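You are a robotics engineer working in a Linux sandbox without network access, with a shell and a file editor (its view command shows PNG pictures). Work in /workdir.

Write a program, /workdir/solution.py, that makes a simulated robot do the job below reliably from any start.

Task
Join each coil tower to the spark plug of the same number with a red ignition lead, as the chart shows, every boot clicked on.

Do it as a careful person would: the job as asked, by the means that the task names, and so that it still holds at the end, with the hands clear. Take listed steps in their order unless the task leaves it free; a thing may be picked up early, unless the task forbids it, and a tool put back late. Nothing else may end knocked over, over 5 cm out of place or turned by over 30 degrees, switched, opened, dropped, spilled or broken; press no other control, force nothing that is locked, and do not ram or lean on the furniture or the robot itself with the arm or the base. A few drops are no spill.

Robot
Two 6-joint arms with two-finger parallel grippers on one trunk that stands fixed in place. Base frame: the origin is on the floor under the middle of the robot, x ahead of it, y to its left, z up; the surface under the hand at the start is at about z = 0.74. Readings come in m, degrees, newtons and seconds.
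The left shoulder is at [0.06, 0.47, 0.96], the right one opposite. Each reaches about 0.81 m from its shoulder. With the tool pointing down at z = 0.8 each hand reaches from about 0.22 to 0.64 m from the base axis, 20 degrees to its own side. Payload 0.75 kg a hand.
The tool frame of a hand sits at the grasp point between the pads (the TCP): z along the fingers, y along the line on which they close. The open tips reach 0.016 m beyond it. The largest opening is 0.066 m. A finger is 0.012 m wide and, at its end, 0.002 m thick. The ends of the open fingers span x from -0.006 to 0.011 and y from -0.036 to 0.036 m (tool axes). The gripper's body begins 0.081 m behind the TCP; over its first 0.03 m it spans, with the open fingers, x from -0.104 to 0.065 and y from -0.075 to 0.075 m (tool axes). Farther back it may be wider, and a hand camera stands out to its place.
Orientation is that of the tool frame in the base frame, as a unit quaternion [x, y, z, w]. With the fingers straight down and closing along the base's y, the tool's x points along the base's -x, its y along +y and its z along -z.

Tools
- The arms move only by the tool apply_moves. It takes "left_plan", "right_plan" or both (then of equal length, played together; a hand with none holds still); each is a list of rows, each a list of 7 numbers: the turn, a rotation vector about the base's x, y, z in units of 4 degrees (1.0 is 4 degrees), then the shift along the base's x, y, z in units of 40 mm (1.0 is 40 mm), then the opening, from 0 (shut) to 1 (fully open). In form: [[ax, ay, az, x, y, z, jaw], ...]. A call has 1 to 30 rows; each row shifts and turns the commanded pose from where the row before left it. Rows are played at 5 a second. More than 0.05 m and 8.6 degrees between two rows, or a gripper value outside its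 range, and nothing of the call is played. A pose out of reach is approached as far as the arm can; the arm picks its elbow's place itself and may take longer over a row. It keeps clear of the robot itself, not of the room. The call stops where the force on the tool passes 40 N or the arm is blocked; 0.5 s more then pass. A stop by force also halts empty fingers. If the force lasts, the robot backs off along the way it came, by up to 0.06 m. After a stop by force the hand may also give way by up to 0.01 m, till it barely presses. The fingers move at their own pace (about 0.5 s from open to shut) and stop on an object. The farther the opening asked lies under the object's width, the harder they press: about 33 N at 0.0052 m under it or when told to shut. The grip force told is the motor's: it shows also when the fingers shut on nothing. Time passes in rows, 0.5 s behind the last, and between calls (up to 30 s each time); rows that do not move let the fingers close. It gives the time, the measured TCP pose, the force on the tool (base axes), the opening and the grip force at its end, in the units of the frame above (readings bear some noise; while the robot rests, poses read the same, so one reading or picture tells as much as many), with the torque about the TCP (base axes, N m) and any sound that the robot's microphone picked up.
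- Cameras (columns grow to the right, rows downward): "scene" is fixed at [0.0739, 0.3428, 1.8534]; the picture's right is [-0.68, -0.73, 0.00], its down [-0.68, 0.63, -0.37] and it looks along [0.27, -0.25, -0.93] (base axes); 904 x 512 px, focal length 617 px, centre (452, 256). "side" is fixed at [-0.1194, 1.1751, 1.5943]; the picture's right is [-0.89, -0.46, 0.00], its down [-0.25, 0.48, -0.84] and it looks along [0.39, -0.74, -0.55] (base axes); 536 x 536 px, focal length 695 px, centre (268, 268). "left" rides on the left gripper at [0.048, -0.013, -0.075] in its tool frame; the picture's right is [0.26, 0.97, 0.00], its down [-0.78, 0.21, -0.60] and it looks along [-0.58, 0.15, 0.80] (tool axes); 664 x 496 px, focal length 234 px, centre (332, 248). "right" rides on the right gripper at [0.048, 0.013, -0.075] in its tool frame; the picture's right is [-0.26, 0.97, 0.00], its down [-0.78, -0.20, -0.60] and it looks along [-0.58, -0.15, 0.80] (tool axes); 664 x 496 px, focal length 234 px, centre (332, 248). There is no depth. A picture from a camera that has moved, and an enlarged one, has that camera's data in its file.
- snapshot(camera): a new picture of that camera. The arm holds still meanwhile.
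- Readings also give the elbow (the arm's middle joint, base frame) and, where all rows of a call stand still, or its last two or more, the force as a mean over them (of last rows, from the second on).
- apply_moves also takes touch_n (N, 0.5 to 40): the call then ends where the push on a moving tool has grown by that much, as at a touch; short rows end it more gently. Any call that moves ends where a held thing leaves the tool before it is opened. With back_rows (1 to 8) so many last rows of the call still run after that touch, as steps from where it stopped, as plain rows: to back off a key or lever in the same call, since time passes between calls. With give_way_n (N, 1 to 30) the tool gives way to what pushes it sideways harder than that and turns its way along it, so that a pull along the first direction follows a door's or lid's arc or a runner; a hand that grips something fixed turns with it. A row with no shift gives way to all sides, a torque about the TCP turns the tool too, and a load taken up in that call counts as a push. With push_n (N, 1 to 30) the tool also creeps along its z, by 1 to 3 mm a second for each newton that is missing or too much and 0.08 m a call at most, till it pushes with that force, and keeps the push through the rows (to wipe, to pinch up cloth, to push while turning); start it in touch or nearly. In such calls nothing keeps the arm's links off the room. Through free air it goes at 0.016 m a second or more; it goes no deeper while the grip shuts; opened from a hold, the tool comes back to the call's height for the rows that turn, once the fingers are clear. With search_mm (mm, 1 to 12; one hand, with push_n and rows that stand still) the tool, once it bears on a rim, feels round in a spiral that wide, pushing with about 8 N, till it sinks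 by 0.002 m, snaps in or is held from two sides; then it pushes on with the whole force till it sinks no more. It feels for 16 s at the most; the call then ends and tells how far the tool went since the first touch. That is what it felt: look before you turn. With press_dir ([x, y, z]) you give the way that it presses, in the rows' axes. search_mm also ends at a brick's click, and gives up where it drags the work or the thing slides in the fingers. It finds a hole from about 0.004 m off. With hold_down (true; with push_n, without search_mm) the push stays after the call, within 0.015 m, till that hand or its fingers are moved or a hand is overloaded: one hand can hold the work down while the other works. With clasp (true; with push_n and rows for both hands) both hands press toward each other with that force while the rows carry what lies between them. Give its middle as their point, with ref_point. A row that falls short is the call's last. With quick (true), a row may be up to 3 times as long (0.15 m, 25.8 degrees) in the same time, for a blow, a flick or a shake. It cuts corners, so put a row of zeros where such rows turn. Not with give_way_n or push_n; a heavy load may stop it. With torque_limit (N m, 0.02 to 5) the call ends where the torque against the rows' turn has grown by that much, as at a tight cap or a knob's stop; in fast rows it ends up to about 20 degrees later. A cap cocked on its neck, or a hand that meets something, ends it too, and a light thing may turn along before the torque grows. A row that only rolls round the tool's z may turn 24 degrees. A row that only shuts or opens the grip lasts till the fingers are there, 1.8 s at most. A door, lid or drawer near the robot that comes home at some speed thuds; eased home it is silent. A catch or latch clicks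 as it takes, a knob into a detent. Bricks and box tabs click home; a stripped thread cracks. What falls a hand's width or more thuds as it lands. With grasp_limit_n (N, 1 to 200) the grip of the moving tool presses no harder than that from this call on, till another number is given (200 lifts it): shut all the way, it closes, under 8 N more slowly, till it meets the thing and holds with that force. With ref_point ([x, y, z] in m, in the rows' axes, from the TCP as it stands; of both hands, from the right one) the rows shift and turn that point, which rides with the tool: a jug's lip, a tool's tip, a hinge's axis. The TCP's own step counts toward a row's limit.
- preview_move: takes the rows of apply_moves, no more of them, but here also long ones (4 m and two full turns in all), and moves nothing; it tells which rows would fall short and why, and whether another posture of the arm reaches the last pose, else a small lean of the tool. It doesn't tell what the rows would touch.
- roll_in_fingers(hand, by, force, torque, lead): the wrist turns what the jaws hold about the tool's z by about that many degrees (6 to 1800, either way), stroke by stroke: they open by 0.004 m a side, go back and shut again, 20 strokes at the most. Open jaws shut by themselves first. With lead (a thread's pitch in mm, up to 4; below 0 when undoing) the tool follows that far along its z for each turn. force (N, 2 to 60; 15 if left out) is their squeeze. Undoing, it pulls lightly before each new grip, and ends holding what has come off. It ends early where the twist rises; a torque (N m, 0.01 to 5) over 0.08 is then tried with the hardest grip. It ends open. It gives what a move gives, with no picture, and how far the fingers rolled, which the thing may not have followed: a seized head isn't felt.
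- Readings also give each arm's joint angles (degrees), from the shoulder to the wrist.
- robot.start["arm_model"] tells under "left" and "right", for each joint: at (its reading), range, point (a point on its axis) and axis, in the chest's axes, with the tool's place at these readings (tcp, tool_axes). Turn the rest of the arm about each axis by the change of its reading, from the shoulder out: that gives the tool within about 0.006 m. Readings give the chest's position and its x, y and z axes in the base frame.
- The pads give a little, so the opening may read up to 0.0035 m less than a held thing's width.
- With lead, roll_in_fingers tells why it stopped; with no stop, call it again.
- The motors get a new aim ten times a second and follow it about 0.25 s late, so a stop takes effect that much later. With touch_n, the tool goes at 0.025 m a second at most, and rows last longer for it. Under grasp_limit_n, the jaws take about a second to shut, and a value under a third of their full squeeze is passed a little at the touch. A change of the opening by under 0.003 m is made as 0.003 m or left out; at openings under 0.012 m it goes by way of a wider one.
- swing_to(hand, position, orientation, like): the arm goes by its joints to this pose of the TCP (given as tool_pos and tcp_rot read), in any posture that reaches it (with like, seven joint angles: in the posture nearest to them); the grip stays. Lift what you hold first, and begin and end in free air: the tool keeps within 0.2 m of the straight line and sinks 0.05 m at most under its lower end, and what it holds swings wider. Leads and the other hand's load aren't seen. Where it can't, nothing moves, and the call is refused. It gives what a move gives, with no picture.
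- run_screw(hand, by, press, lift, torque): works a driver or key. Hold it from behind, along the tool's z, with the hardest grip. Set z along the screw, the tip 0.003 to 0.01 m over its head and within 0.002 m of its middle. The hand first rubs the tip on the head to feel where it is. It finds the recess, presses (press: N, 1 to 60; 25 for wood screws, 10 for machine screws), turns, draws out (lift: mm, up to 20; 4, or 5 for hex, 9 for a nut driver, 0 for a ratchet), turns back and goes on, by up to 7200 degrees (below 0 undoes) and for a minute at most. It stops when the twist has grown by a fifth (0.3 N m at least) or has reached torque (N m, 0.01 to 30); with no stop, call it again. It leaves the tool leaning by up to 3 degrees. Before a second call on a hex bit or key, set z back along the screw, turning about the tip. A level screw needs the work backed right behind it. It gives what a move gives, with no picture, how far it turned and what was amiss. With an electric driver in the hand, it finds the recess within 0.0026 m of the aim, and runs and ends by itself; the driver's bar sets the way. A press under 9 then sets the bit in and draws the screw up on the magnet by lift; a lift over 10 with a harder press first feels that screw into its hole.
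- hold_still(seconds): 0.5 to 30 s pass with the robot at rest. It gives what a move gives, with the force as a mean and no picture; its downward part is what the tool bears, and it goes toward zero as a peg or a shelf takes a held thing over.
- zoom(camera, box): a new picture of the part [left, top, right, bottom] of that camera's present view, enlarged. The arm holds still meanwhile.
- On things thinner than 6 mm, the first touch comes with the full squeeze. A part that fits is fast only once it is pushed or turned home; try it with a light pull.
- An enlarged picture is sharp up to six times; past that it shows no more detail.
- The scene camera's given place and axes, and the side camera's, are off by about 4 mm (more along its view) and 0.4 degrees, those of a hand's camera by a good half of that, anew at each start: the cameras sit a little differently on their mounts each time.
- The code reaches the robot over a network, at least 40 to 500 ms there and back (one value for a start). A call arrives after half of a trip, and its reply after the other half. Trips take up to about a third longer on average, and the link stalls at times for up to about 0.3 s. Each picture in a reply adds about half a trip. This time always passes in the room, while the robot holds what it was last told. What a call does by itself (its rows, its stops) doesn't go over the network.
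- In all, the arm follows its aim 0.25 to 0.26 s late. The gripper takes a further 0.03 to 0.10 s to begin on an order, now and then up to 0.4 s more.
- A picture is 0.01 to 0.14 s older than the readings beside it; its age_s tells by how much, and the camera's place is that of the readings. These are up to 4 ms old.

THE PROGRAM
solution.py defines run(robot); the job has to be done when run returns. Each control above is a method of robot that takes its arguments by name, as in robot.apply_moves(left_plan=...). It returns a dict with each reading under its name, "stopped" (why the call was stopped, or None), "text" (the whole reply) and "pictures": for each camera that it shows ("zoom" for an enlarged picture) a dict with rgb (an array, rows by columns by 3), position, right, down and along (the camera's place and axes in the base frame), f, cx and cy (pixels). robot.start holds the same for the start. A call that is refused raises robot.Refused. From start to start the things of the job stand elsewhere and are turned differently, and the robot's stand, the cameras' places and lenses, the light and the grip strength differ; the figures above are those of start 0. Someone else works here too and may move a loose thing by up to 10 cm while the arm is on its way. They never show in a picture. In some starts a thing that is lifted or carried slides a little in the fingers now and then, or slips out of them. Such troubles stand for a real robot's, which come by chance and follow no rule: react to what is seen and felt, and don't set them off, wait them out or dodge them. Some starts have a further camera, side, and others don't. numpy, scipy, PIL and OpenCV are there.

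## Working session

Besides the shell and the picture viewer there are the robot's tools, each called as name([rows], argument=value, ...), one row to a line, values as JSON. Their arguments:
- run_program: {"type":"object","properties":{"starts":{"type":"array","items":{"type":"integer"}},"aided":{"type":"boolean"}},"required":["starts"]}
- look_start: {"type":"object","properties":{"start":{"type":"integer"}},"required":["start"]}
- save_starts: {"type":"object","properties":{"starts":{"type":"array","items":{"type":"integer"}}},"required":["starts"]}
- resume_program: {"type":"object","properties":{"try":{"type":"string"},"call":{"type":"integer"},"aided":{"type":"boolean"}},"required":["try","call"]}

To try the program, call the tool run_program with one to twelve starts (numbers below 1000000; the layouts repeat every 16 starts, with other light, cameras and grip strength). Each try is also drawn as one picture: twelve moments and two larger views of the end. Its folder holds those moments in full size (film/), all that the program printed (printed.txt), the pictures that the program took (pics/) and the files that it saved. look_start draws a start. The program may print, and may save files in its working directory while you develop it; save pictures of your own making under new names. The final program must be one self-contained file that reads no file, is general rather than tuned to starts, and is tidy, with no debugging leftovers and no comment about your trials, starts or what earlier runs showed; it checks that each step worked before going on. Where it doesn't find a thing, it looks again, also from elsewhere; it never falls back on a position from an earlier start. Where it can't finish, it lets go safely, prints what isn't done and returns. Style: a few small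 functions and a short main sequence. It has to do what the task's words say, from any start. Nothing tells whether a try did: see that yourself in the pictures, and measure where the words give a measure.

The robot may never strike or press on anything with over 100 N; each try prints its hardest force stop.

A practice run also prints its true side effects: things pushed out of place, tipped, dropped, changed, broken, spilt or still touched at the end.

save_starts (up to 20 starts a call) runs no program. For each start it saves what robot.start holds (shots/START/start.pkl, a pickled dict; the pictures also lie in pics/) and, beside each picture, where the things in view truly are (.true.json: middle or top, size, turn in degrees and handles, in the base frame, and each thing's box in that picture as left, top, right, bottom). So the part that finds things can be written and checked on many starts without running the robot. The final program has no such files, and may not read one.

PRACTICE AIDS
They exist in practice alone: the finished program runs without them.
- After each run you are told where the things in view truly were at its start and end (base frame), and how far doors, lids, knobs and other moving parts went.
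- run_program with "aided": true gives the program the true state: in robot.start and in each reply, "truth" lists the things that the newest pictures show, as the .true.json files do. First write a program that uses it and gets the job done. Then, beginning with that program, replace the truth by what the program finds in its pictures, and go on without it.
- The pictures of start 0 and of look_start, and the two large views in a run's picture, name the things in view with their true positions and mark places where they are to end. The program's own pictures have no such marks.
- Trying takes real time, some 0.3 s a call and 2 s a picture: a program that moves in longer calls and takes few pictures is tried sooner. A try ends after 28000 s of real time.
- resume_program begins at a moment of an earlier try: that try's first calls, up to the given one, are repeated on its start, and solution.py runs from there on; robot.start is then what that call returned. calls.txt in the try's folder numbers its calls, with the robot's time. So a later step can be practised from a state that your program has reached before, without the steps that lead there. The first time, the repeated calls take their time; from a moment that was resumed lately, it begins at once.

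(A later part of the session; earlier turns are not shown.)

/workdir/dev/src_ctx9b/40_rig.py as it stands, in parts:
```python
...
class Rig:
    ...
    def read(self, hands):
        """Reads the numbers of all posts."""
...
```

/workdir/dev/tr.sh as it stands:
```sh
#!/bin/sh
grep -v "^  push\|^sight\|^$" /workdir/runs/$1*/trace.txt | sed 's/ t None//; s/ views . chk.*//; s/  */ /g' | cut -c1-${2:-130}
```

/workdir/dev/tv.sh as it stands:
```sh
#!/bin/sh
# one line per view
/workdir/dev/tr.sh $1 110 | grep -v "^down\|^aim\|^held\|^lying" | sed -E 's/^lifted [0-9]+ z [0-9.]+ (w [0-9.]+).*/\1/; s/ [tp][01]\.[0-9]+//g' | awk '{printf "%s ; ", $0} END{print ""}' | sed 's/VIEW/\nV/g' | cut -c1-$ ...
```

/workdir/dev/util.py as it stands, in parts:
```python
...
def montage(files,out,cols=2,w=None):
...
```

View /workdir/pics/m.png

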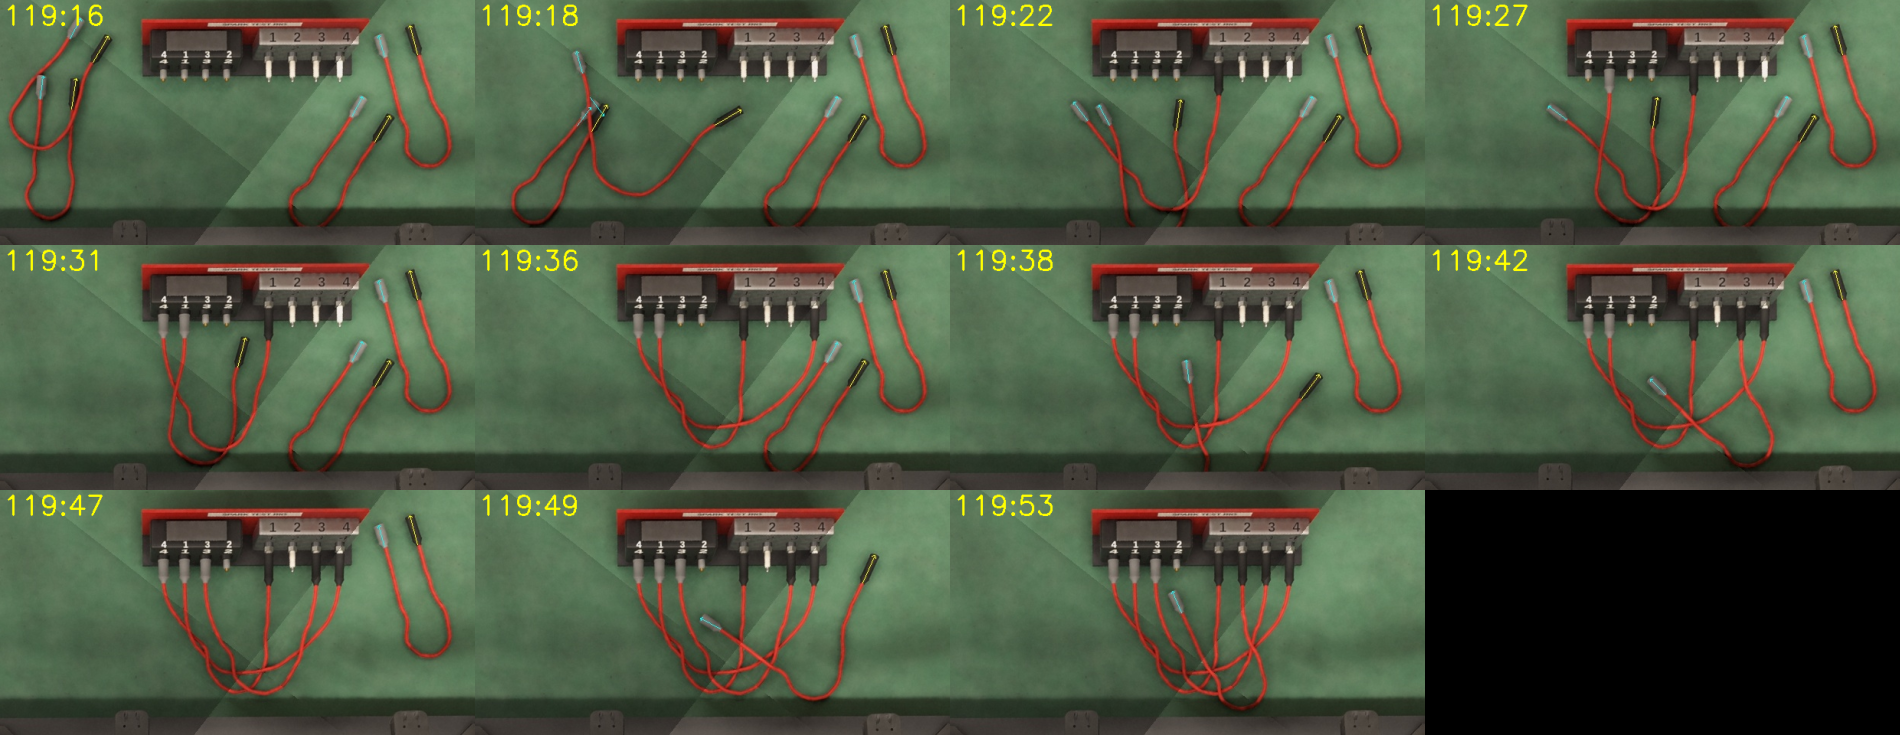

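```bash
cd /workdir && python3 - <<'E'
import re,glob,numpy as np
M=[]
for f in sorted(glob.glob('runs/03[1-4]*/trace.txt')):
    for m in re.finditer(r'partner (\d+) \[(.*?)\] totals \[(.*?)\] len ([\d.]+)',open(f).read()):
        t=np.sort(np.array(m[3].split(),float))
        if len(t)>1: M.append(t[1])
        if len(t)>1 and t[1]<20: print(f[5:17].strip('/'),m[1],re.sub(' +',' ',m[2]),'|',round(t[1],1),m[4],end='  ;  ')
print(); print(len(M),np.histogram(M,[0,2,4,6,10,15,20,40,1000])[0])
E
dev/tv.sh 034_start127 210 | sed 's/partner leads[^;]*; //; s/ totals.*len/ len/; s/ call [0-9]*//' | cut -c1-150 | head -32; python3 - <<'E'
import sys; sys.path.insert(0,'dev'); import util,cv2,glob,numpy as np
ims=[]
for f in sorted(glob.glob('runs/034_start127/d*_view.jpg'))[4:20]:
    im=np.ascontiguousarray(cv2.imread(f)[40:360,90:-90]); cv2.putText(im,f[-12:-9].lstrip('0'),(4,32),0,1.2,(0,255,255),2); ims.append(im)
util.montage(ims,'pics/m.png',4,475)
E
```

```text
031_start80 28  4.4 25. 15.1 | 14.7 0.498  ;  031_start85 52 35.9 40.  | 4.1 0.438  ;  032_start103 23 46.9 3.7 59.8 10.1 | 12.8 0.504  ;  032_start95 32  4.2 5.1 84.7 | 0.7 0.504  ;  032_start95 35  4.2 4.3 75.8 | 0.1 0.486  ;  032_start95 38  3.7 4.4 75.8 | 0.4 0.504  ;  032_start95 41  4. 4.2 65.3 | 0.4 0.486  ;  032_start95 44  3.7 4.8 65.4 | 0.7 0.51  ;  032_start95 47  3.8 4.5 55.8 | 0.2 0.504  ;  032_start97 19  3.3 62.2 11. 42.7 | 7.9 0.492  ;  033_start112 28  4.2 25.4 15.4 | 15.0 0.504  ;  033_start112 50  4. 10.7 | 6.7 0.498  ;  033_start118 32  6.6 4. 93.9 | 3.6 0.504  ;  033_start118 35  5.2 3.7 85.7 | 1.2 0.504  ;  033_start118 38  3.9 5.1 89.5 | 1.2 0.504  ;  033_start118 41  5.4 4. 86.8 | 1.0 0.504  ;  033_start119 25  3.4 3.4 56.9 79.3 | 0.5 0.51  ;  033_start119 28  5.6 3.4 45.7 64.1 | 3.0 0.504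  ;  033_start119 31  5.4 3.5 44.9 63.  | 3.0 0.504  ;  033_start119 34  3.4 46.1 65.3 6.1 | 3.9 0.498  ;  033_start119 37 46. 65.5 3.6 6.  | 3.3 0.504  ;  033_start119 39 46.1 64.6 3.8 5.4 | 2.3 0.51  ;  033_start119 45  3.1 34.7 12.3 19.2 | 9.7 0.504  ;  033_start119 73 3.4 3.6 | 3.1 0.492  ;  033_start119 76 9.7 3.7 | 9.5 0.486  ;  033_start119 79 3.5 3.8 | 3.9 0.486  ;  033_start119 82 3.6 4.  | 3.9 0.48  ;  033_start119 85 3.3 3.9 | 2.5 0.48  ;  033_start119 88 3.7 3.9 | 3.5 0.48  ;  033_start119 123 5.3 3.7 | 12.0 0.504  ;  033_start119 134 3.3 6.  | 2.7 0.48  ;  033_start119 137 3.7 5.8 | 2.1 0.48  ;  033_start119 140 3.4 5.8 | 2.3 0.48  ;  033_start119 143 3.6 5.8 | 2.2 0.48  ;  034_start111 50  3.9 11.7 | 8.6 0.492  ;  034_start113 19  3.2 15.4 41.6 59.3 | 13.4 0.492  ;  034_start119 23  3.8 3.7 62.1 75.8 | 4.2 0.48  ;  034_start134 32  6.5 4. 92.9 | 3.4 0.498  ;  034_start134 35  5.4 3.8 84.6 | 1.2 0.504  ;  034_start134 38  4. 5.2 88.5 | 0.7 0.504  ;  034_start134 41  3.8 5.3 85.  | 1.2 0.504  ;  034_start135 25  3. 47.1 34.5 12.1 | 10.0 0.504  ;  
202 [ 13  16   2   5   5   1  21 139]

V 14 ; grasp r tower 3 c 0.2 [ 0.51 -0.14] [ 8. 22. 0.] SEAT ; w 0.0187 ; 
V 18 ; partner 19 [54.9 4. 91.6 58.3] len 0.486 ; grasp r plug 3 c 0.0 [ 0.48 -0.18] [-38. 22. 0.] SEAT ; w 0.0115 ; 
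V 23 ; grasp l plug 4 c 1.1 [0.43 0.09] [-52. 22. 0.] LAY [ 0.45 -0.06] -30.0 ; w 0.0115 ; 
V 25 ; grasp l tower 4 c 0.8 [0.51 0.13] [-8. 22. 0.] SEAT ; the boot lies out of the hand's way ; 
V 27 ; grasp l tower 4 c 0.9 [0.51 0.13] [-8. 22. 0.] SEAT ; the boot lies out of the hand's way ; 
V 29 ; grasp l plug 4 c 2.7 wish [ 0.32 -0.03] [ 0.44 -0.07] [-38. 22. 10.] LAY [ 0.36 -0.04] -0.0 ; w 0.0115 ; 
V 31 ; HOIST tower 4 ; grasp l tower 4 c -0.1 [0.49 0.1 ] [-8. 22. 0.] LAY [0.47 0.41] 45.0 ; w 0.0184 ; 
V 33 ; grasp r tower 2 c -0.8 [ 0.47 -0.36] [30. 22. 0.] SEAT ; w 0.0187 ; 
V 37 ; partner 38 [ 3.7 55.9 55.2] len 0.486 ; grasp r plug 2 c 0.0 [ 0.41 -0.24] [-52. 22. 0.] SEAT ; w 0.0115 ; 
V 42 ; grasp l plug 1 c 0.7 [0.45 0.33] [52. 30. 0.] SEAT ; w 0.0112 ; STOP 339 stopped in row 2 (left hand): the force on the tool passed its limi
V 46 ; partner 47 [20.7 63.5] len 0.42 ; grasp l tower 1 c 0.0 [0.39 0.08] [52. 22. 0.] SEAT ; w 0.0212 ; the grasp failed ; 
V 49 ; partner 50 [ 4. 60.3] len 0.486 ; grasp l tower 1 c 0.2 [0.38 0.11] [90. 10. 0.] SEAT ; w 0.0187 ; 
V 54 ; grasp l plug 4 c 1.3 [0.31 0.29] [-75. 10. 0.] LAY [ 0.45 -0.03] -15.0 ; w 0.0115 ; 
V 56 ; grasp l tower 4 c 0.0 [0.42 0.27] [45. 22. 0.] SEAT ; w 0.0191 ; 
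V 60  ; partner 61 [] len 0 ; TAKE_OFF tower 4 ; grasp l tower 4 c 0.0 [0.53 0.13] [ 0. 22. 0.] LAY [0.47 0.41] 45.0 ; 
V 62 ; grasp l plug 4 c 1.1 [0.51 0.24] [ 8. 22. 0.] LAY [ 0.45 -0.03] -15.0 ; w 0.0115 ; 
V 64 ; grasp l tower 4 c 0.0 [0.43 0.27] [45. 22. 0.] SEAT ; w 0.0191 ; 
V 68 ; partner 69 [] len 0 ; TAKE_OFF tower 4 ; grasp l tower 4 c 0.0 [0.53 0.13] [ 0. 22. 0.] LAY [0.47 0.41] 45.0 ; 
V 70 ; grasp l plug 4 c 1.1 [0.51 0.25] [ 8. 22. 0.] LAY [ 0.45 -0.03] -15.0 ; w 0.0115 ; 
V 72 ; grasp l tower 4 c 0.0 [0.43 0.25] [38. 22. 0.] SEAT ; w 0.0191 ; 
V 76 ; partner 77 [] len 0 ; TAKE_OFF tower 4 ; grasp l tower 4 c 0.0 [0.53 0.13] [ 0. 22. 0.] LAY [0.47 0.41] 45.0 ; 
V 78 ; grasp l plug 4 c 1.1 [0.5 0.2] [-8. 22. 0.] LAY [ 0.45 -0.03] -15.0 ; w 0.0115 ; 
V 80 ; grasp l tower 4 c 0.0 [0.43 0.26] [38. 22. 0.] SEAT ; w 0.0191 ; 
V 84 ; partner 85 [3.8] len 0.486 ; grasp r plug 4 c 0.9 [ 0.43 -0.06] [-30. 22. 0.] SEAT ; w 0.0 ; the grasp failed ; 
V 87 ; partner 88 [] len 0 ; TAKE_OFF tower 4 ; grasp l tower 4 c 0.9 [0.53 0.13] [ 0. 22. 0.] LAY [0.47 0.41] 45.0 ; 
V 89 ; grasp l plug 4 c 1.1 [0.51 0.28] [15. 22. 0.] LAY [ 0.45 -0.03] -15.0 ; w 0.0115 ; 
V 91 ; grasp l tower 4 c 0.0 [0.43 0.26] [45. 22. 0.] SEAT ; w 0.0191 ; 
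V 95 ; partner 96 [] len 0 ; TAKE_OFF tower 4 ; grasp l tower 4 c 0.0 [0.53 0.13] [ 0. 22. 0.] LAY [0.47 0.41] 45.0 ; 
V 97 ; grasp l plug 4 c 1.1 [0.43 0.15] [-30. 22. 0.] LAY [ 0.45 -0.03] -15.0 ; w 0.0115 ; 
V 99 ; grasp l tower 4 c 0.0 [0.43 0.27] [45. 22. 0.] SEAT ; w 0.0191 ; 
V 103 ; partner 104 [3.6] len 0.48 ; grasp r plug 4 c 0.6 [ 0.43 -0.06] [-30. 22. 0.] SEAT ; w 0.0 ; the grasp failed ; 
```

View /workdir/pics/m.png

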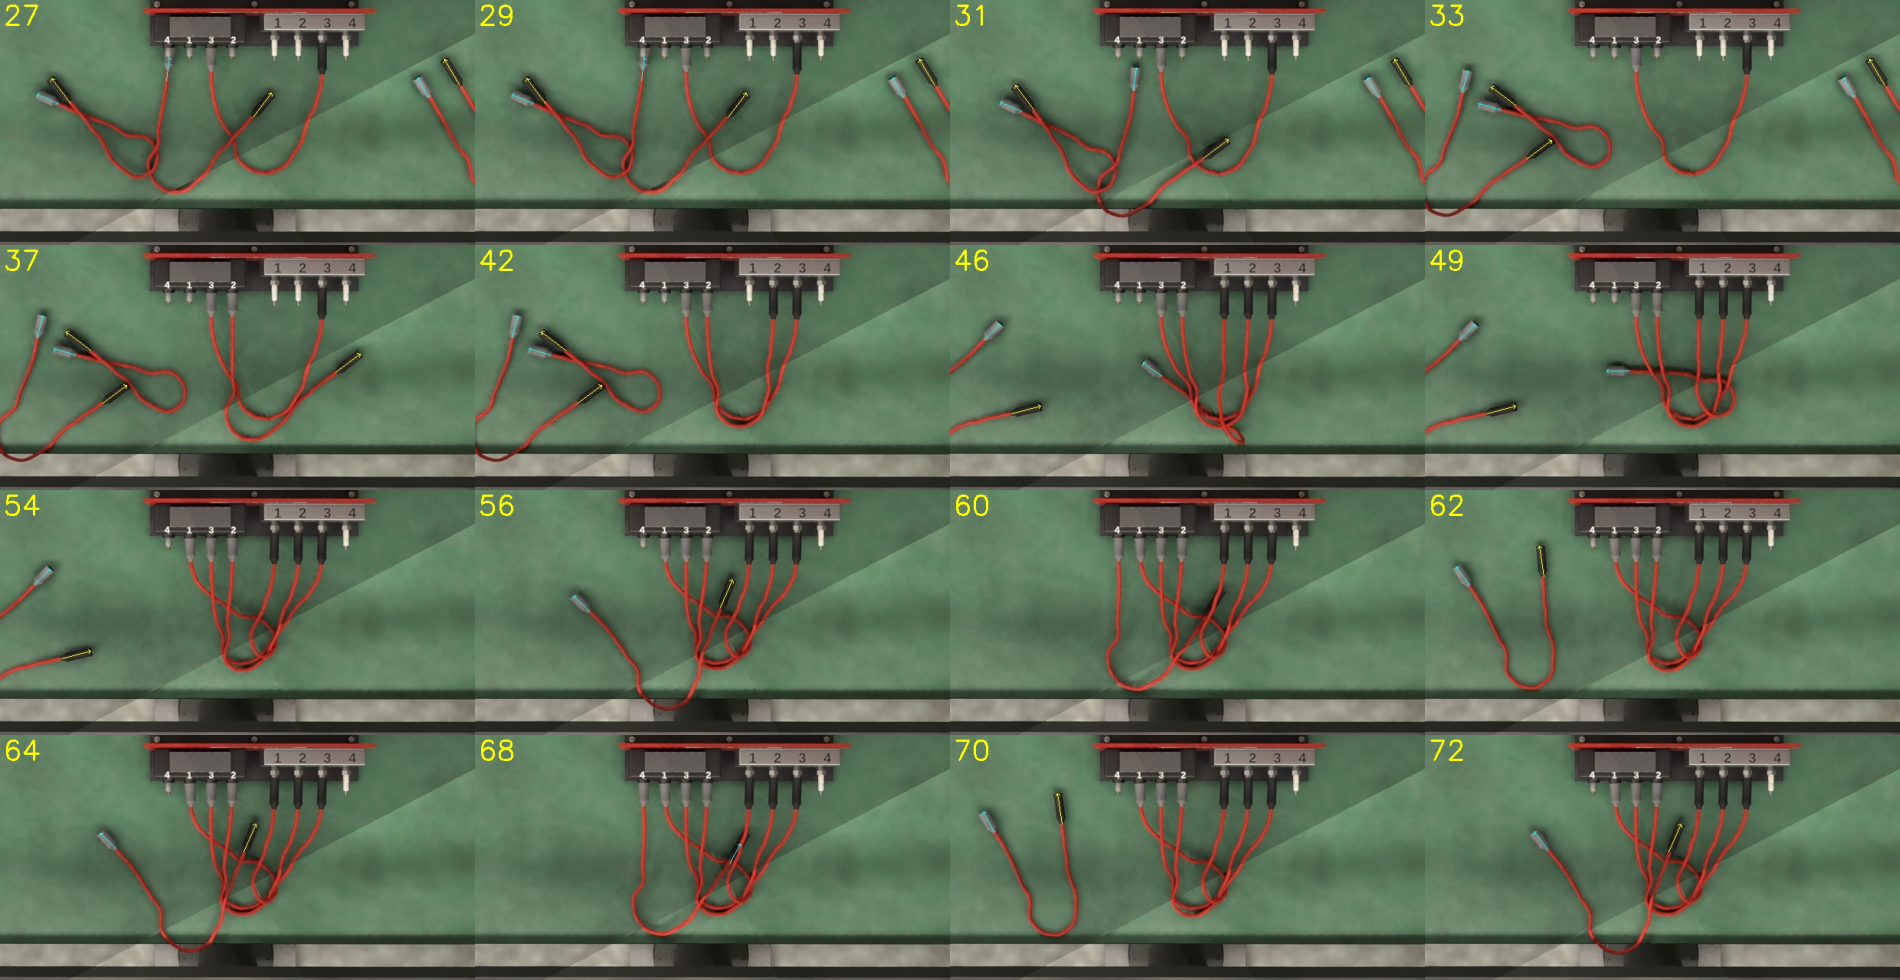

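```bash
cd /workdir; python3 - <<'E'
import sys; sys.path.insert(0,'dev'); import util,cv2,glob,numpy as np
ims=[]
for r,a,b in(('034_start134',20,42),('032_start95',22,50)):
  for f in sorted(glob.glob(f'runs/{r}/d*_view.jpg')):
    n=int(f[-12:-9])
    if a<=n<=b:
        im=np.ascontiguousarray(cv2.imread(f)[90:350,100:500]); cv2.putText(im,r[9:]+':'+str(n),(4,24),0,.8,(0,255,255),2); ims.append(im)
util.montage(ims,'pics/m.png',5,390)
E
dev/tv.sh 034_start134 210 | sed 's/ totals.*len/ len/; s/ call [0-9]*//' | sed -n 4,10p | cut -c1-170
```

```text
V 25 ; partner leads 1.0:#4[0.21 0.17] -0.1:#2[-0.39 -0.45] -4.1:#1[0.42 0.36] ; grasp l plug 4 c 1.1 [0.44 0.15] [-30. 22. 0.] LAY [ 0.44 -0.03] -15.0 ; w 0.0115 ; 
V 27 ; partner leads 1.0:#4[ 0.24 -0.03] -4.1:#1[0.41 0.33] -2.1:#2[-0.39 -0.45] ; grasp l tower 4 c 1.7 [0.52 0.22] [ 15. 10. -33.] SEAT ; w 0.0198 ; 
V 31 ; partner 32 [ 6.5 4. 92.9] len 0.498 ; grasp l plug 4 c 1.1 wish [ 0.38 -0.1 ] [ 0.38 -0.04] [-38. 22. 0.] LAY [ 0.38 -0.09] -30.0 ; w 0.0112 ; 
V 34 ; partner 35 [ 5.4 3.8 84.6] len 0.504 ; grasp l plug 4 c 1.5 wish [ 0.38 -0.15] [ 0.38 -0.09] [-38. 22. 0.] LAY [ 0.42 -0.06] -30.0 ; w 0.0115 ; 
V 37 ; partner 38 [ 4. 5.2 88.5] len 0.504 ; grasp l plug 4 c 1.9 wish [ 0.42 -0.12] [ 0.42 -0.06] [-30. 22. 0.] LAY [ 0.38 -0.09] -30.0 ; w 0.0115 ; 
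V 40 ; partner 41 [ 3.8 5.3 85. ] len 0.504 ; grasp r plug 4 c -0.5 [ 0.38 -0.09] [-38. 22. 0.] SEAT ; w 0.0115 ; 
V 45 ; partner leads -0.1:#2[-0.39 -0.45] 0.0:#1[0.31 0.28] ; grasp l plug 1 c 1.1 wish [ 0.4 -0.04] [0.37 0.25] [75. 22. 0.] LAY [ 0.41 -0.04] -30.0 ; w 0.0123 ; 
```

View /workdir/pics/m.png

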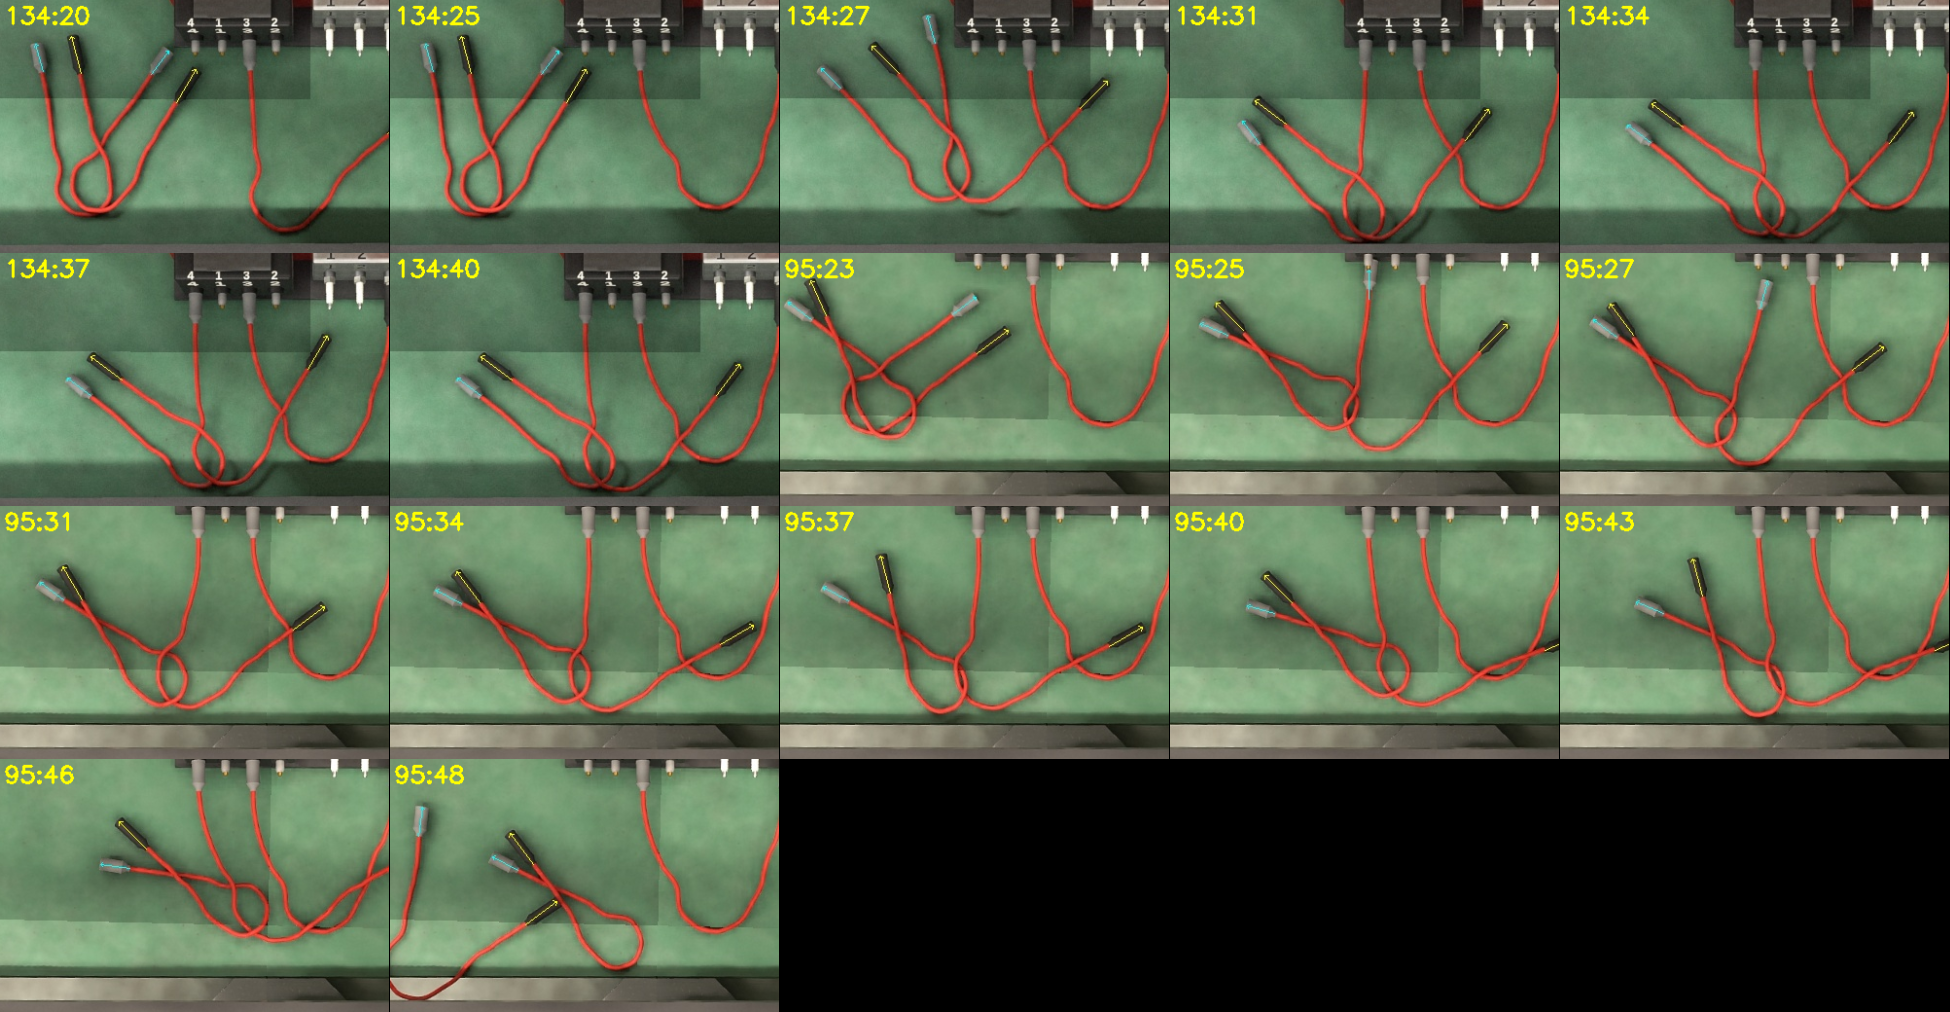

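save_starts(starts=[80,85,93,95,97,103,107,109,110,112,118,119,123])

```text
shots/80: start.pkl, pics/000_scene.true.json, pics/000_right.true.json, pics/000_left.true.json, pics/000_side.true.json
shots/85: start.pkl, pics/000_scene.true.json, pics/000_right.true.json, pics/000_left.true.json, pics/000_side.true.json
shots/93: start.pkl, pics/000_scene.true.json, pics/000_right.true.json, pics/000_left.true.json, pics/000_side.true.json
shots/95: start.pkl, pics/000_scene.true.json, pics/000_right.true.json, pics/000_left.true.json, pics/000_side.true.json
shots/97: start.pkl, pics/000_scene.true.json, pics/000_right.true.json, pics/000_left.true.json, pics/000_side.true.json
shots/103: start.pkl, pics/000_scene.true.json, pics/000_right.true.json, pics/000_left.true.json, pics/000_side.true.json
shots/107: start.pkl, pics/000_scene.true.json, pics/000_right.true.json, pics/000_left.true.json, pics/000_side.true.json
shots/109: start.pkl, pics/000_scene.true.json, pics/000_right.true.json, pics/000_left.true.json, pics/000_side.true.json
shots/110: start.pkl, pics/000_scene.true.json, pics/000_right.true.json, pics/000_left.true.json, pics/000_side.true.json
shots/112: start.pkl, pics/000_scene.true.json, pics/000_right.true.json, pics/000_left.true.json, pics/000_side.true.json
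shots/118: start.pkl, pics/000_scene.true.json, pics/000_right.true.json, pics/000_left.true.json, pics/000_side.true.json
shots/119: start.pkl, pics/000_scene.true.json, pics/000_right.true.json, pics/000_left.true.json, pics/000_side.true.json
shots/123: start.pkl, pics/000_scene.true.json, pics/000_right.true.json, pics/000_left.true.json, pics/000_side.true.json
```

```bash
cd /workdir && nproc; free -m | head -2; ls runs/034_start119/pics | wc -l
```

```text
2
               total        used        free      shared  buff/cache   available
Mem:            3984         368        3485          13         363        3616
210
```

```bash
cd /workdir && ls && wc -l src/* && cat mk.sh && cat src/50_overview.py
```

```text
__pycache__
dev
mk.sh
pics
runs
shots
solution.py
src
start0
   15 src/00_head.py
  226 src/10_vision.py
   79 src/20_models.py
  204 src/30_hand.py
  144 src/40_rig.py
  140 src/50_overview.py
  176 src/60_plan.py
  249 src/70_steps.py
  143 src/90_main.py
 1376 total
#!/bin/sh
# mk.sh eN : dev build with logger ; mk.sh : final build
cd /workdir
if [ -n "$1" ]; then cat src/*.py | sed 's/^def run(robot):/def real_run(robot):/' > solution.py; cat dev/logger.py dev/$1.py >> solution.py; else cat src/*.py | grep -v "# DEV$" > solution.py; fi
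python3 -m py_compile solution.py && wc -l solution.py


# ---------------------------------------------------------------- the table from above

CELL, CORNER, LEAD_LEVEL = 1.5 * MM, np.array([0.1, -0.78]), TABLE + 0.007
LEAD_LENGTH, STEP = 0.495, 6 * MM
GREEN_SHARE, RED_SHARE, NEUTRAL_SHARE, LIGHT = range(4)
Boot = namedtuple("Boot", "kind pose")


def colour_layers(picture):
    """Per pixel: its shares of the table's green, of red and of neutral, and its relative brightness."""
    rgb = picture.blurred(0.8)
    hue, light = (rgb[..., 1] - rgb[..., 0]) / (rgb[..., 1] + rgb[..., 0] + 6), rgb.mean(-1)
    table = hue >= min(0.08, hue.max())
    hue = hue / max(0.1, np.median(hue[table]))
    green, red = np.clip((hue - 0.2) / 0.45, 0, 1), np.clip((-hue - 0.7) / 1.3, 0, 1)
    return np.dstack([green, red, 1 - green - red, light / (np.median(light[table]) + 1)])


def lattice(xs, ys):
    return np.array(list(product(xs, ys)), float) * MM


def laid(points, spots):
    """Points of the plane, laid at each of many spots (x, y, yaw in radians)."""
    turned_points = (points[:, 0] + 1j * points[:, 1]) * np.exp(1j * spots[:, 2:])
    return np.dstack([turned_points.real, turned_points.imag]) + spots[:, None, :2]


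class Overview:
    """A map of the table from (picture, hidden) views. What they do not show has no share of any colour."""

    def __init__(self, views, rig):
        grid = np.mgrid[:520, :1040].transpose(1, 2, 0) * CELL + CORNER
        self.layers, self.eye = np.zeros((520, 1040, 4), np.float32), views[0][0].pose[:3, 3]
        self.views = views  # DEV
        for picture, hidden in views:
            shown = ~(hidden | cover(rig.shape(), rig.pose, picture, 2))
            pixels = picture.pixels(np.dstack([grid, np.full(grid.shape[:2], LEAD_LEVEL)]))
            fresh = picture.holds(pixels, -1) & (self.layers[..., :3].sum(-1) < 0.99)
            self.layers[fresh] = sample(colour_layers(picture) * shown[..., None], pixels)[fresh]
        red = self.layers[..., RED_SHARE]
        self.toll = (1 - 0.6 * np.clip(1 - self.layers[..., GREEN_SHARE] - red, 0, 1)
                     - np.clip(1.15 * cv2.GaussianBlur(red, (0, 0), 1), 0, 1)).clip(0).astype(np.float32)
        self.table = self.find_table()
        self.boots = self.find_boots()

    @staticmethod
    def at(image, points):
        return sample(image, (points - CORNER)[..., ::-1] / CELL)

    def find_table(self):
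        """Per cell: how far it lies within the table's edge."""
        green = cv2.erode((self.layers[..., GREEN_SHARE] > 0.8).astype(np.uint8), np.ones((9, 9), np.uint8))
        inside = np.zeros_like(green)
        if green.any():
            cv2.fillConvexPoly(inside, cv2.convexHull(cv2.findNonZero(green)), 1)
        return cv2.distanceTransform(inside, cv2.DIST_L2, 3) * np.float32(CELL)

    def likeness(self, kind, spots):
        """How much each spot (x, y, yaw) looks like the middle of a boot with its lead."""
        half = kind.length / 2 / MM
        length = np.linspace(11 - half, half - 3, 6)
        body, flank, stub = (self.at(self.layers, laid(points, spots)).mean(1) for points in (
            lattice(length, (-5, 0, 5)), np.r_[lattice(length, (-14, 14)), lattice([half + 5] * 2, (-4, 4))],
            lattice(-half - np.array([3, 6, 9, 12]), [0])))
        light = body[:, LIGHT] / (flank[:, LIGHT] + 0.05)
        shade = np.clip((light - 0.72) / 0.3 if kind is GREY else (0.72 - light) / 0.15, -1, 1)
        unseen = 1 - stub[:, :3].sum(1)
        return ((body[:, NEUTRAL_SHARE] + 0.3 * body[:, RED_SHARE] - body[:, GREEN_SHARE]).clip(0)
                * (flank[:, GREEN_SHARE] + 0.7 * flank[:, RED_SHARE] + 0.5 * (1 - flank[:, :3].sum(1)))
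                * (0.1 + 0.9 * stub[:, RED_SHARE] + 0.5 * unseen) * (0.75 + 0.25 * shade))

    def find_boots(self):
        """The loose boots, the clearest first."""
        neutral, green, red = (cv2.blur(self.layers[..., layer], (size, size)) for layer, size in (
            (NEUTRAL_SHARE, 7), (GREEN_SHARE, 25), (RED_SHARE, 81)))
        middles = np.argwhere((neutral > 0.55) & (green > 0.1) & (red > 0.001) & (self.table > 0)) * CELL + CORNER
        if not len(middles):
            return []
        spots = np.c_[np.repeat(middles, 48, 0), np.tile(np.radians(np.arange(48) * 7.5), len(middles))]
        batches = np.array_split(spots, 1 + len(spots) // 10000)
        scores, boots = np.hstack([[self.likeness(kind, batch) for kind in KINDS] for batch in batches]), []
        while scores.max() > 0.35:
            row, best = np.unravel_index(scores.argmax(), scores.shape)
            kind, (x, y, yaw) = KINDS[row], spots[best]
            note("boot", kind, spots[best], scores[:, best])  # DEV
            boots.append(Boot(kind, ahead(frame([x, y, TABLE + kind.radius], heading(np.degrees(yaw))), kind.length / 2)))
            along, across = np.abs((spots[:, :2] - [x, y]) @ heading(np.degrees(yaw))[:2, :2]).T
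            scores[:, (along < kind.length / 2 + 0.008) & (across < 0.012)] = 0
        return boots

    def at_level(self, point, level):
        """The point at another height that the camera would see in the same place."""
        return self.eye + (point - self.eye) * (level - self.eye[2]) / (point[2] - self.eye[2])

    def tail(self, boot):
        """Where on the map a boot's lead begins, and its direction (radians)."""
        seen = self.at_level(place(boot.pose, [-boot.kind.length, 0, 0]), LEAD_LEVEL)
        return np.r_[seen[:2], np.radians(yaw_of(-boot.pose[:3, 0]))]

    def follow(self, boot, length):
        """Follows a lead from its boot. Yields, step by step, the likeliest paths and their costs."""
        bends = np.radians([-28, -18, -10, -4, 0, 4, 10, 18, 28])
        start = self.tail(boot)
        paths = np.c_[laid(lattice([0], range(-4, 5, 2)), start[None])[0], np.full(5, start[2])][:, None]
        costs = np.zeros(5)
        for _ in range(int(length / STEP)):
            angles = (paths[:, -1, 2:] + bends).ravel()
            way = STEP * np.c_[np.cos(angles), np.sin(angles)]
            points = np.repeat(paths[:, -1, :2], len(bends), 0) + way
            costs = (costs[:, None] + 2.0 * bends ** 2).ravel() + self.at(self.toll, np.stack([points, points - way / 2], 1)).mean(1)
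            order = costs.argsort()
            cells = np.round(np.c_[points / (3 * MM), angles % (2 * np.pi) / 0.17][order]) @ [1e6, 1e3, 1]
            keep = order[np.sort(np.unique(cells, return_index=True)[1])[:3000]]
            paths = np.concatenate([paths[keep // len(bends)], np.c_[points, angles][keep, None]], 1)
            costs = costs[keep]
            yield paths, costs

    def links(self, boot, others):
        """The cost of the best path of a lead's length from a boot to each of some others."""
        best = np.full(len(others), np.inf)
        for paths, costs in self.follow(boot, 1.15 * LEAD_LENGTH):
            excess = (paths.shape[1] - 1) * STEP / LEAD_LENGTH - 1
            for index, end in enumerate(map(self.tail, others) if excess > -0.2 else ()):
                miss = norm(paths[:, -1, :2] - end[:2], axis=1) / STEP + 2 * (1 + np.cos(paths[:, -1, 2] - end[2]))
                total = costs + miss + (excess / 0.06) ** 2
                if total.min() < best[index]: self.dev[id(boot), index] = paths[total.argmin()].copy()  # DEV
                best[index] = min(best[index], total.min())
        return best

    def leads(self, count):
        """The boots of up to count loose leads: two each, or one where the other is hidden."""
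        greys, blacks = ([boot for boot in self.boots if boot.kind is kind] for kind in KINDS)
        costs = np.array([self.links(boot, blacks) for boot in greys]).reshape(len(greys), len(blacks))
        matches = sorted(zip(*linear_sum_assignment(costs)), key=lambda match: costs[match])
        leads = [[greys[row], blacks[column]] for row, column in matches]
        return (leads + [[boot] for boot in self.boots if not any(boot is end for lead in leads for end in lead)])[:count]
    dev = {}  # DEV
```

```bash
cd /workdir && cat src/90_main.py && cat dev/t26.py && ls runs | tail -40
```

```text
# ---------------------------------------------------------------- the job

STRAY_COST, RESTING_COST = 20, 6
PATIENCE, MOST_IDLE, MOST_STEPS = 5, 14, 70


def quarters(robot, hands):
    """The scene camera's view in four enlarged parts, each with the pixels that the hands hide."""
    lens = Picture(robot.start["pictures"]["scene"])
    pictures = [enlarged(robot, "scene", lens, lens.size * middle, 2) for middle in product((0.25, 0.75), repeat=2)]
    grippers = [Part(place(hand.pose, GRIPPER), None, "gripper") for hand in hands]
    return [(picture, cover(grippers, np.eye(4), picture, 16)) for picture in pictures]


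def peek(hand, rig):
    """A hand's view of the table round its end of the rig."""
    spot = place(rig.pose, [0.06, 0.24 * hand.side, -POST_HEIGHT])
    hand.jaw = 1.0
    hand.come_over(tool_pose(spot + [-0.1, 0, 0.2], 0, 15))
    view = hand.look(spot, 1.5)
    hand.park()
    return view


def survey(robot, hands, rig):
    """A map of the table. Where boots are missing, the hands fill in what the rig hides."""
    view = Overview(quarters(robot, hands), rig)
    if len(view.boots) < sum(not post.booted for post in rig.posts):
        peeks = [peek(hand, rig) for hand in hands]
        view = Overview(quarters(robot, hands) + peeks, rig)
    note("view", view, robot)  # DEV
    return view


def partner(rig, view, anchor, kind):
    """The loose boot on the lead that hangs from a post, if it shows, and by how much it beats the next best.
    A boot that still rests where it did before this lead was begun is less likely."""
    own, other = ([boot for boot in view.boots if boot.kind is wanted] for wanted in (anchor.kind, kind))
    ends = [Boot(anchor.kind, anchor.seated)] + own
    count = len(rig.open_pairs())
    costs = np.array([view.links(end, other) for end in ends])
    costs[0] += [RESTING_COST * any(norm(gap(boot.pose, old.pose)[:2]) < 0.006 for old in rig.resting.get(count, ())) for boot in other]
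    rest, totals = np.minimum(costs[1:], STRAY_COST) - STRAY_COST, []
    for index, cost in enumerate([*costs[0], STRAY_COST * (3 if len(other) >= count else 1)]):
        others = rest[:, np.arange(len(other)) != index]
        totals.append(cost + others[linear_sum_assignment(others)].sum())
    note("partner", view, ends, other, costs, totals)  # DEV
    best = int(np.argmin(totals))
    return (other[best], np.delete(totals, best).min() - totals[best]) if best < len(other) else (None, 0)


def move_boot(rig, view, grasp, idle, anchor=None):
    """Seats a boot on its post, or lays it where that can be done next."""
    hand, post = grasp.hand, grasp.errand.post
    goal = post.tool_for(hand, grasp.held, -0.07) if grasp.seats else choose_place(rig, view, grasp, anchor, idle)
    note("goal", grasp, post, goal)  # DEV
    pick(rig, view, grasp)
    carry(rig, grasp, goal, anchor)
    if grasp.seats:
        seat(hand, rig, post, grasp.held)
    else:
        hand.touch_down(goal)
    release(hand)


def lay_anew(rig, view, grasp):
    """Takes a lead that gives trouble off the table or its post, and lays it down afresh, grey boot left of black."""
    hand, post = grasp.hand, grasp.errand.post
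    wish = place(rig.pose, [-0.04, 0.44 * hand.side if hand.side == post.kind.side else 0, 0])
    goal = choose_place(rig, view, grasp._replace(errand=grasp.errand._replace(wish=wish)), None, 0)
    note("goal", grasp._replace(seats=False), post, goal)  # DEV
    if post.booted:
        take_on_post(hand, grasp.tool)
        pull_off(hand, post, grasp.held)
    else:
        pick(rig, view, grasp)
    rig.resting.clear()
    hoist(rig, hand, goal)
    hand.touch_down(goal)
    release(hand)


def begin_lead(hands, rig, view, idle):
    """Moves a boot of a loose lead."""
    rig.resting.setdefault(len(rig.open_pairs()), view.boots)
    for lead, pair in rank_leads(rig, view, idle):
        options = []
        for errand in first_errands(rig, lead, pair):
            options += grasps(hands, errand, [*boot_spots(view, errand.boot), *lead_spots(view, errand.boot, 0.2)], idle)
        grasp = best_grasp(rig, options)
        if grasp:
            return move_boot(rig, view, grasp, idle) if (idle + 1) % PATIENCE or grasp.back else lay_anew(rig, view, grasp)
    raise Trouble("no lead is to be had")


def finish_lead(hands, rig, view, anchor, idle):
    """Moves the loose boot of the lead that hangs from a post; it is seated only once it is surely that lead's."""
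    post = next(post for post in rig.posts if post.number == anchor.number and post is not anchor)
    boot, margin = partner(rig, view, anchor, post.kind)
    errand = boot and Errand(boot, post, None if margin > (4 if idle < 3 else 1) else boot.pose[:3, 3] + [0, 0.06 * post.kind.side, 0])
    grasp = boot and best_grasp(rig, grasps(hands, errand, [*boot_spots(view, boot), *lead_spots(view, boot, STUB)], idle))
    if grasp and idle < PATIENCE:
        return move_boot(rig, view, grasp, idle, anchor)
    hand, held = anchor.hands[0], usual_hold(anchor.kind)
    errand = Errand(Boot(anchor.kind, anchor.seated), anchor)
    lay_anew(rig, view, Grasp(hand, errand, anchor.tool_for(hand, held, anchor.kind.seat), held, 0, False))


def advance(robot, hands, rig, idle):
    """Does the next step of the job; idle counts the steps since a boot last went on or off."""
    stuck = [post for post in rig.posts if post.booted and not post.clicked]
    anchors = [post for pair in rig.open_pairs() for post in pair.values() if post.booted]
    if not rig.posts:
        rig.find(robot, hands)
    elif not rig.posts[0].number:
        rig.read(hands)
    elif stuck:
        press_on(stuck[0])
    elif anchors:
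        finish_lead(hands, rig, survey(robot, hands, rig), anchors[0], idle)
    else:
        begin_lead(hands, rig, survey(robot, hands, rig), idle)


def run(robot):
    hands, rig = [Hand(robot, name) for name in ("left", "right")], Rig()
    state, idle = None, 0
    for step in range(MOST_STEPS + 1):
        for hand in hands:
            withdraw(hand, rig)
        rig.check(robot, hands)
        before, state = state, [(post.number, post.booted, post.clicked) for post in rig.posts]
        idle = idle + 1 if state == before else 0
        missing = [str(post) for post in rig.posts if not post.clicked] if rig.posts else ["any post"]
        if not missing or idle == MOST_IDLE or step == MOST_STEPS:
            break
        try:
            advance(robot, hands, rig, idle)
        except Trouble as trouble:
            print(trouble)
    print("Not done: no boot is clicked onto " + ", ".join(missing) if missing else "All four leads are clicked on.")
"""planner test on maps rebuilt from dNNN_view.jpg: RUN:N:booted(t3,p3):idle[:misses]"""
exec(open('/workdir/dev/lib.py').read())
import types,os
S={}
def note(w,*a):
    S[w]=a
    if w=='goal':
        g,post,goal=a; B=goal@g.held; e=g.errand; rig.misses.append(g.tool[:3,3])
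        print('  ',g.hand.name[0],post,'c',round(S.get('grasp',[0])[0],1),f'back {g.back:.3f}' if g.back else '',np.round(e.boot.pose[:2,3],2),ypr(g.tool@DOWN).round(),'SEAT' if g.seats else f'LAY {np.round(B[:2,3],2)} {ypr(B)[0]:.0f}','' if e.wish is None else f'wish {np.round(e.wish[:2],2)}',end=' '); raise Trouble('')
_t=lay_anew
def lay_anew(*a): print('   ANEW',end=' '); _t(*a)
for arg in sys.argv[1:]:
    run,n,booted,idle,count=arg.split(':'); start=int(run.split('start')[1])
    st=pickle.load(open(f'/workdir/shots/{start%16}/start.pkl','rb')); robot=types.SimpleNamespace(start=st,snapshot=lambda camera:st)
    hands=[Hand(robot,k) for k in('left','right')]; rig=Rig(); rig.find(robot,hands)
    for p,k in zip(rig.posts,(4,1,3,2,1,2,3,4)): p.number=k; p.booted=p.clicked=f'{p.kind.name[0]}{k}' in booted
    c=cv2.imread(glob.glob(f'/workdir/runs/{run}/d{int(n):03d}_view.jpg')[0]); f=c.astype(int)
    c=cv2.inpaint(c,cv2.dilate(((f[...,1]>165)&((f[...,1]-f[...,2]>45)&(f[...,0]>f[...,1]-25)|(f[...,1]-f[...,0]>60)&(f[...,2]>f[...,1]-25))).astype(np.uint8),np.ones((3,3))),2,cv2.INPAINT_TELEA)
    im=np.zeros((520,1040,3),np.uint8); im[130:500,120:-120]=c; im=np.ascontiguousarray(im[::-1,::-1,::-1])
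    p=Picture(st['pictures']['scene']); p.f*=2; p.centre=p.centre*2; p.size=p.size*2
    G=np.array([[100,100],[100,900],[400,100],[400,900.]]); H=cv2.getPerspectiveTransform(np.float32(G[:,::-1]),np.float32(p.pixels(np.c_[G*CELL+CORNER,[LEAD_LEVEL]*4])))
    p.rgb=np.float32(cv2.warpPerspective(im,H,tuple(p.size))); view=Overview([(p,np.zeros(p.size[::-1],bool))],rig); survey=lambda *a:view
    print(arg,[(b.kind.name[0],b.pose[:2,3].round(2).tolist()) for b in view.boots])
    for i in range(int(count)):
        t=time.time()
        try: advance(robot,hands,rig,int(idle)+i)
        except Trouble as e: print(e,f'{time.time()-t:.0f}s')
031_start82
031_start83
031_start84
031_start85
031_start86
031_start87
031_start88
031_start89
031_start90
031_start91
032_start100
032_start103
032_start106
032_start107
032_start92
032_start93
032_start94
032_start95
032_start97
032_start98
033_start108
033_start109
033_start110
033_start111
033_start112
033_start115
033_start117
033_start118
033_start119
033_start123
034_start111
034_start113
034_start116
034_start119
034_start122
034_start123
034_start127
034_start134
034_start135
034_start139
```

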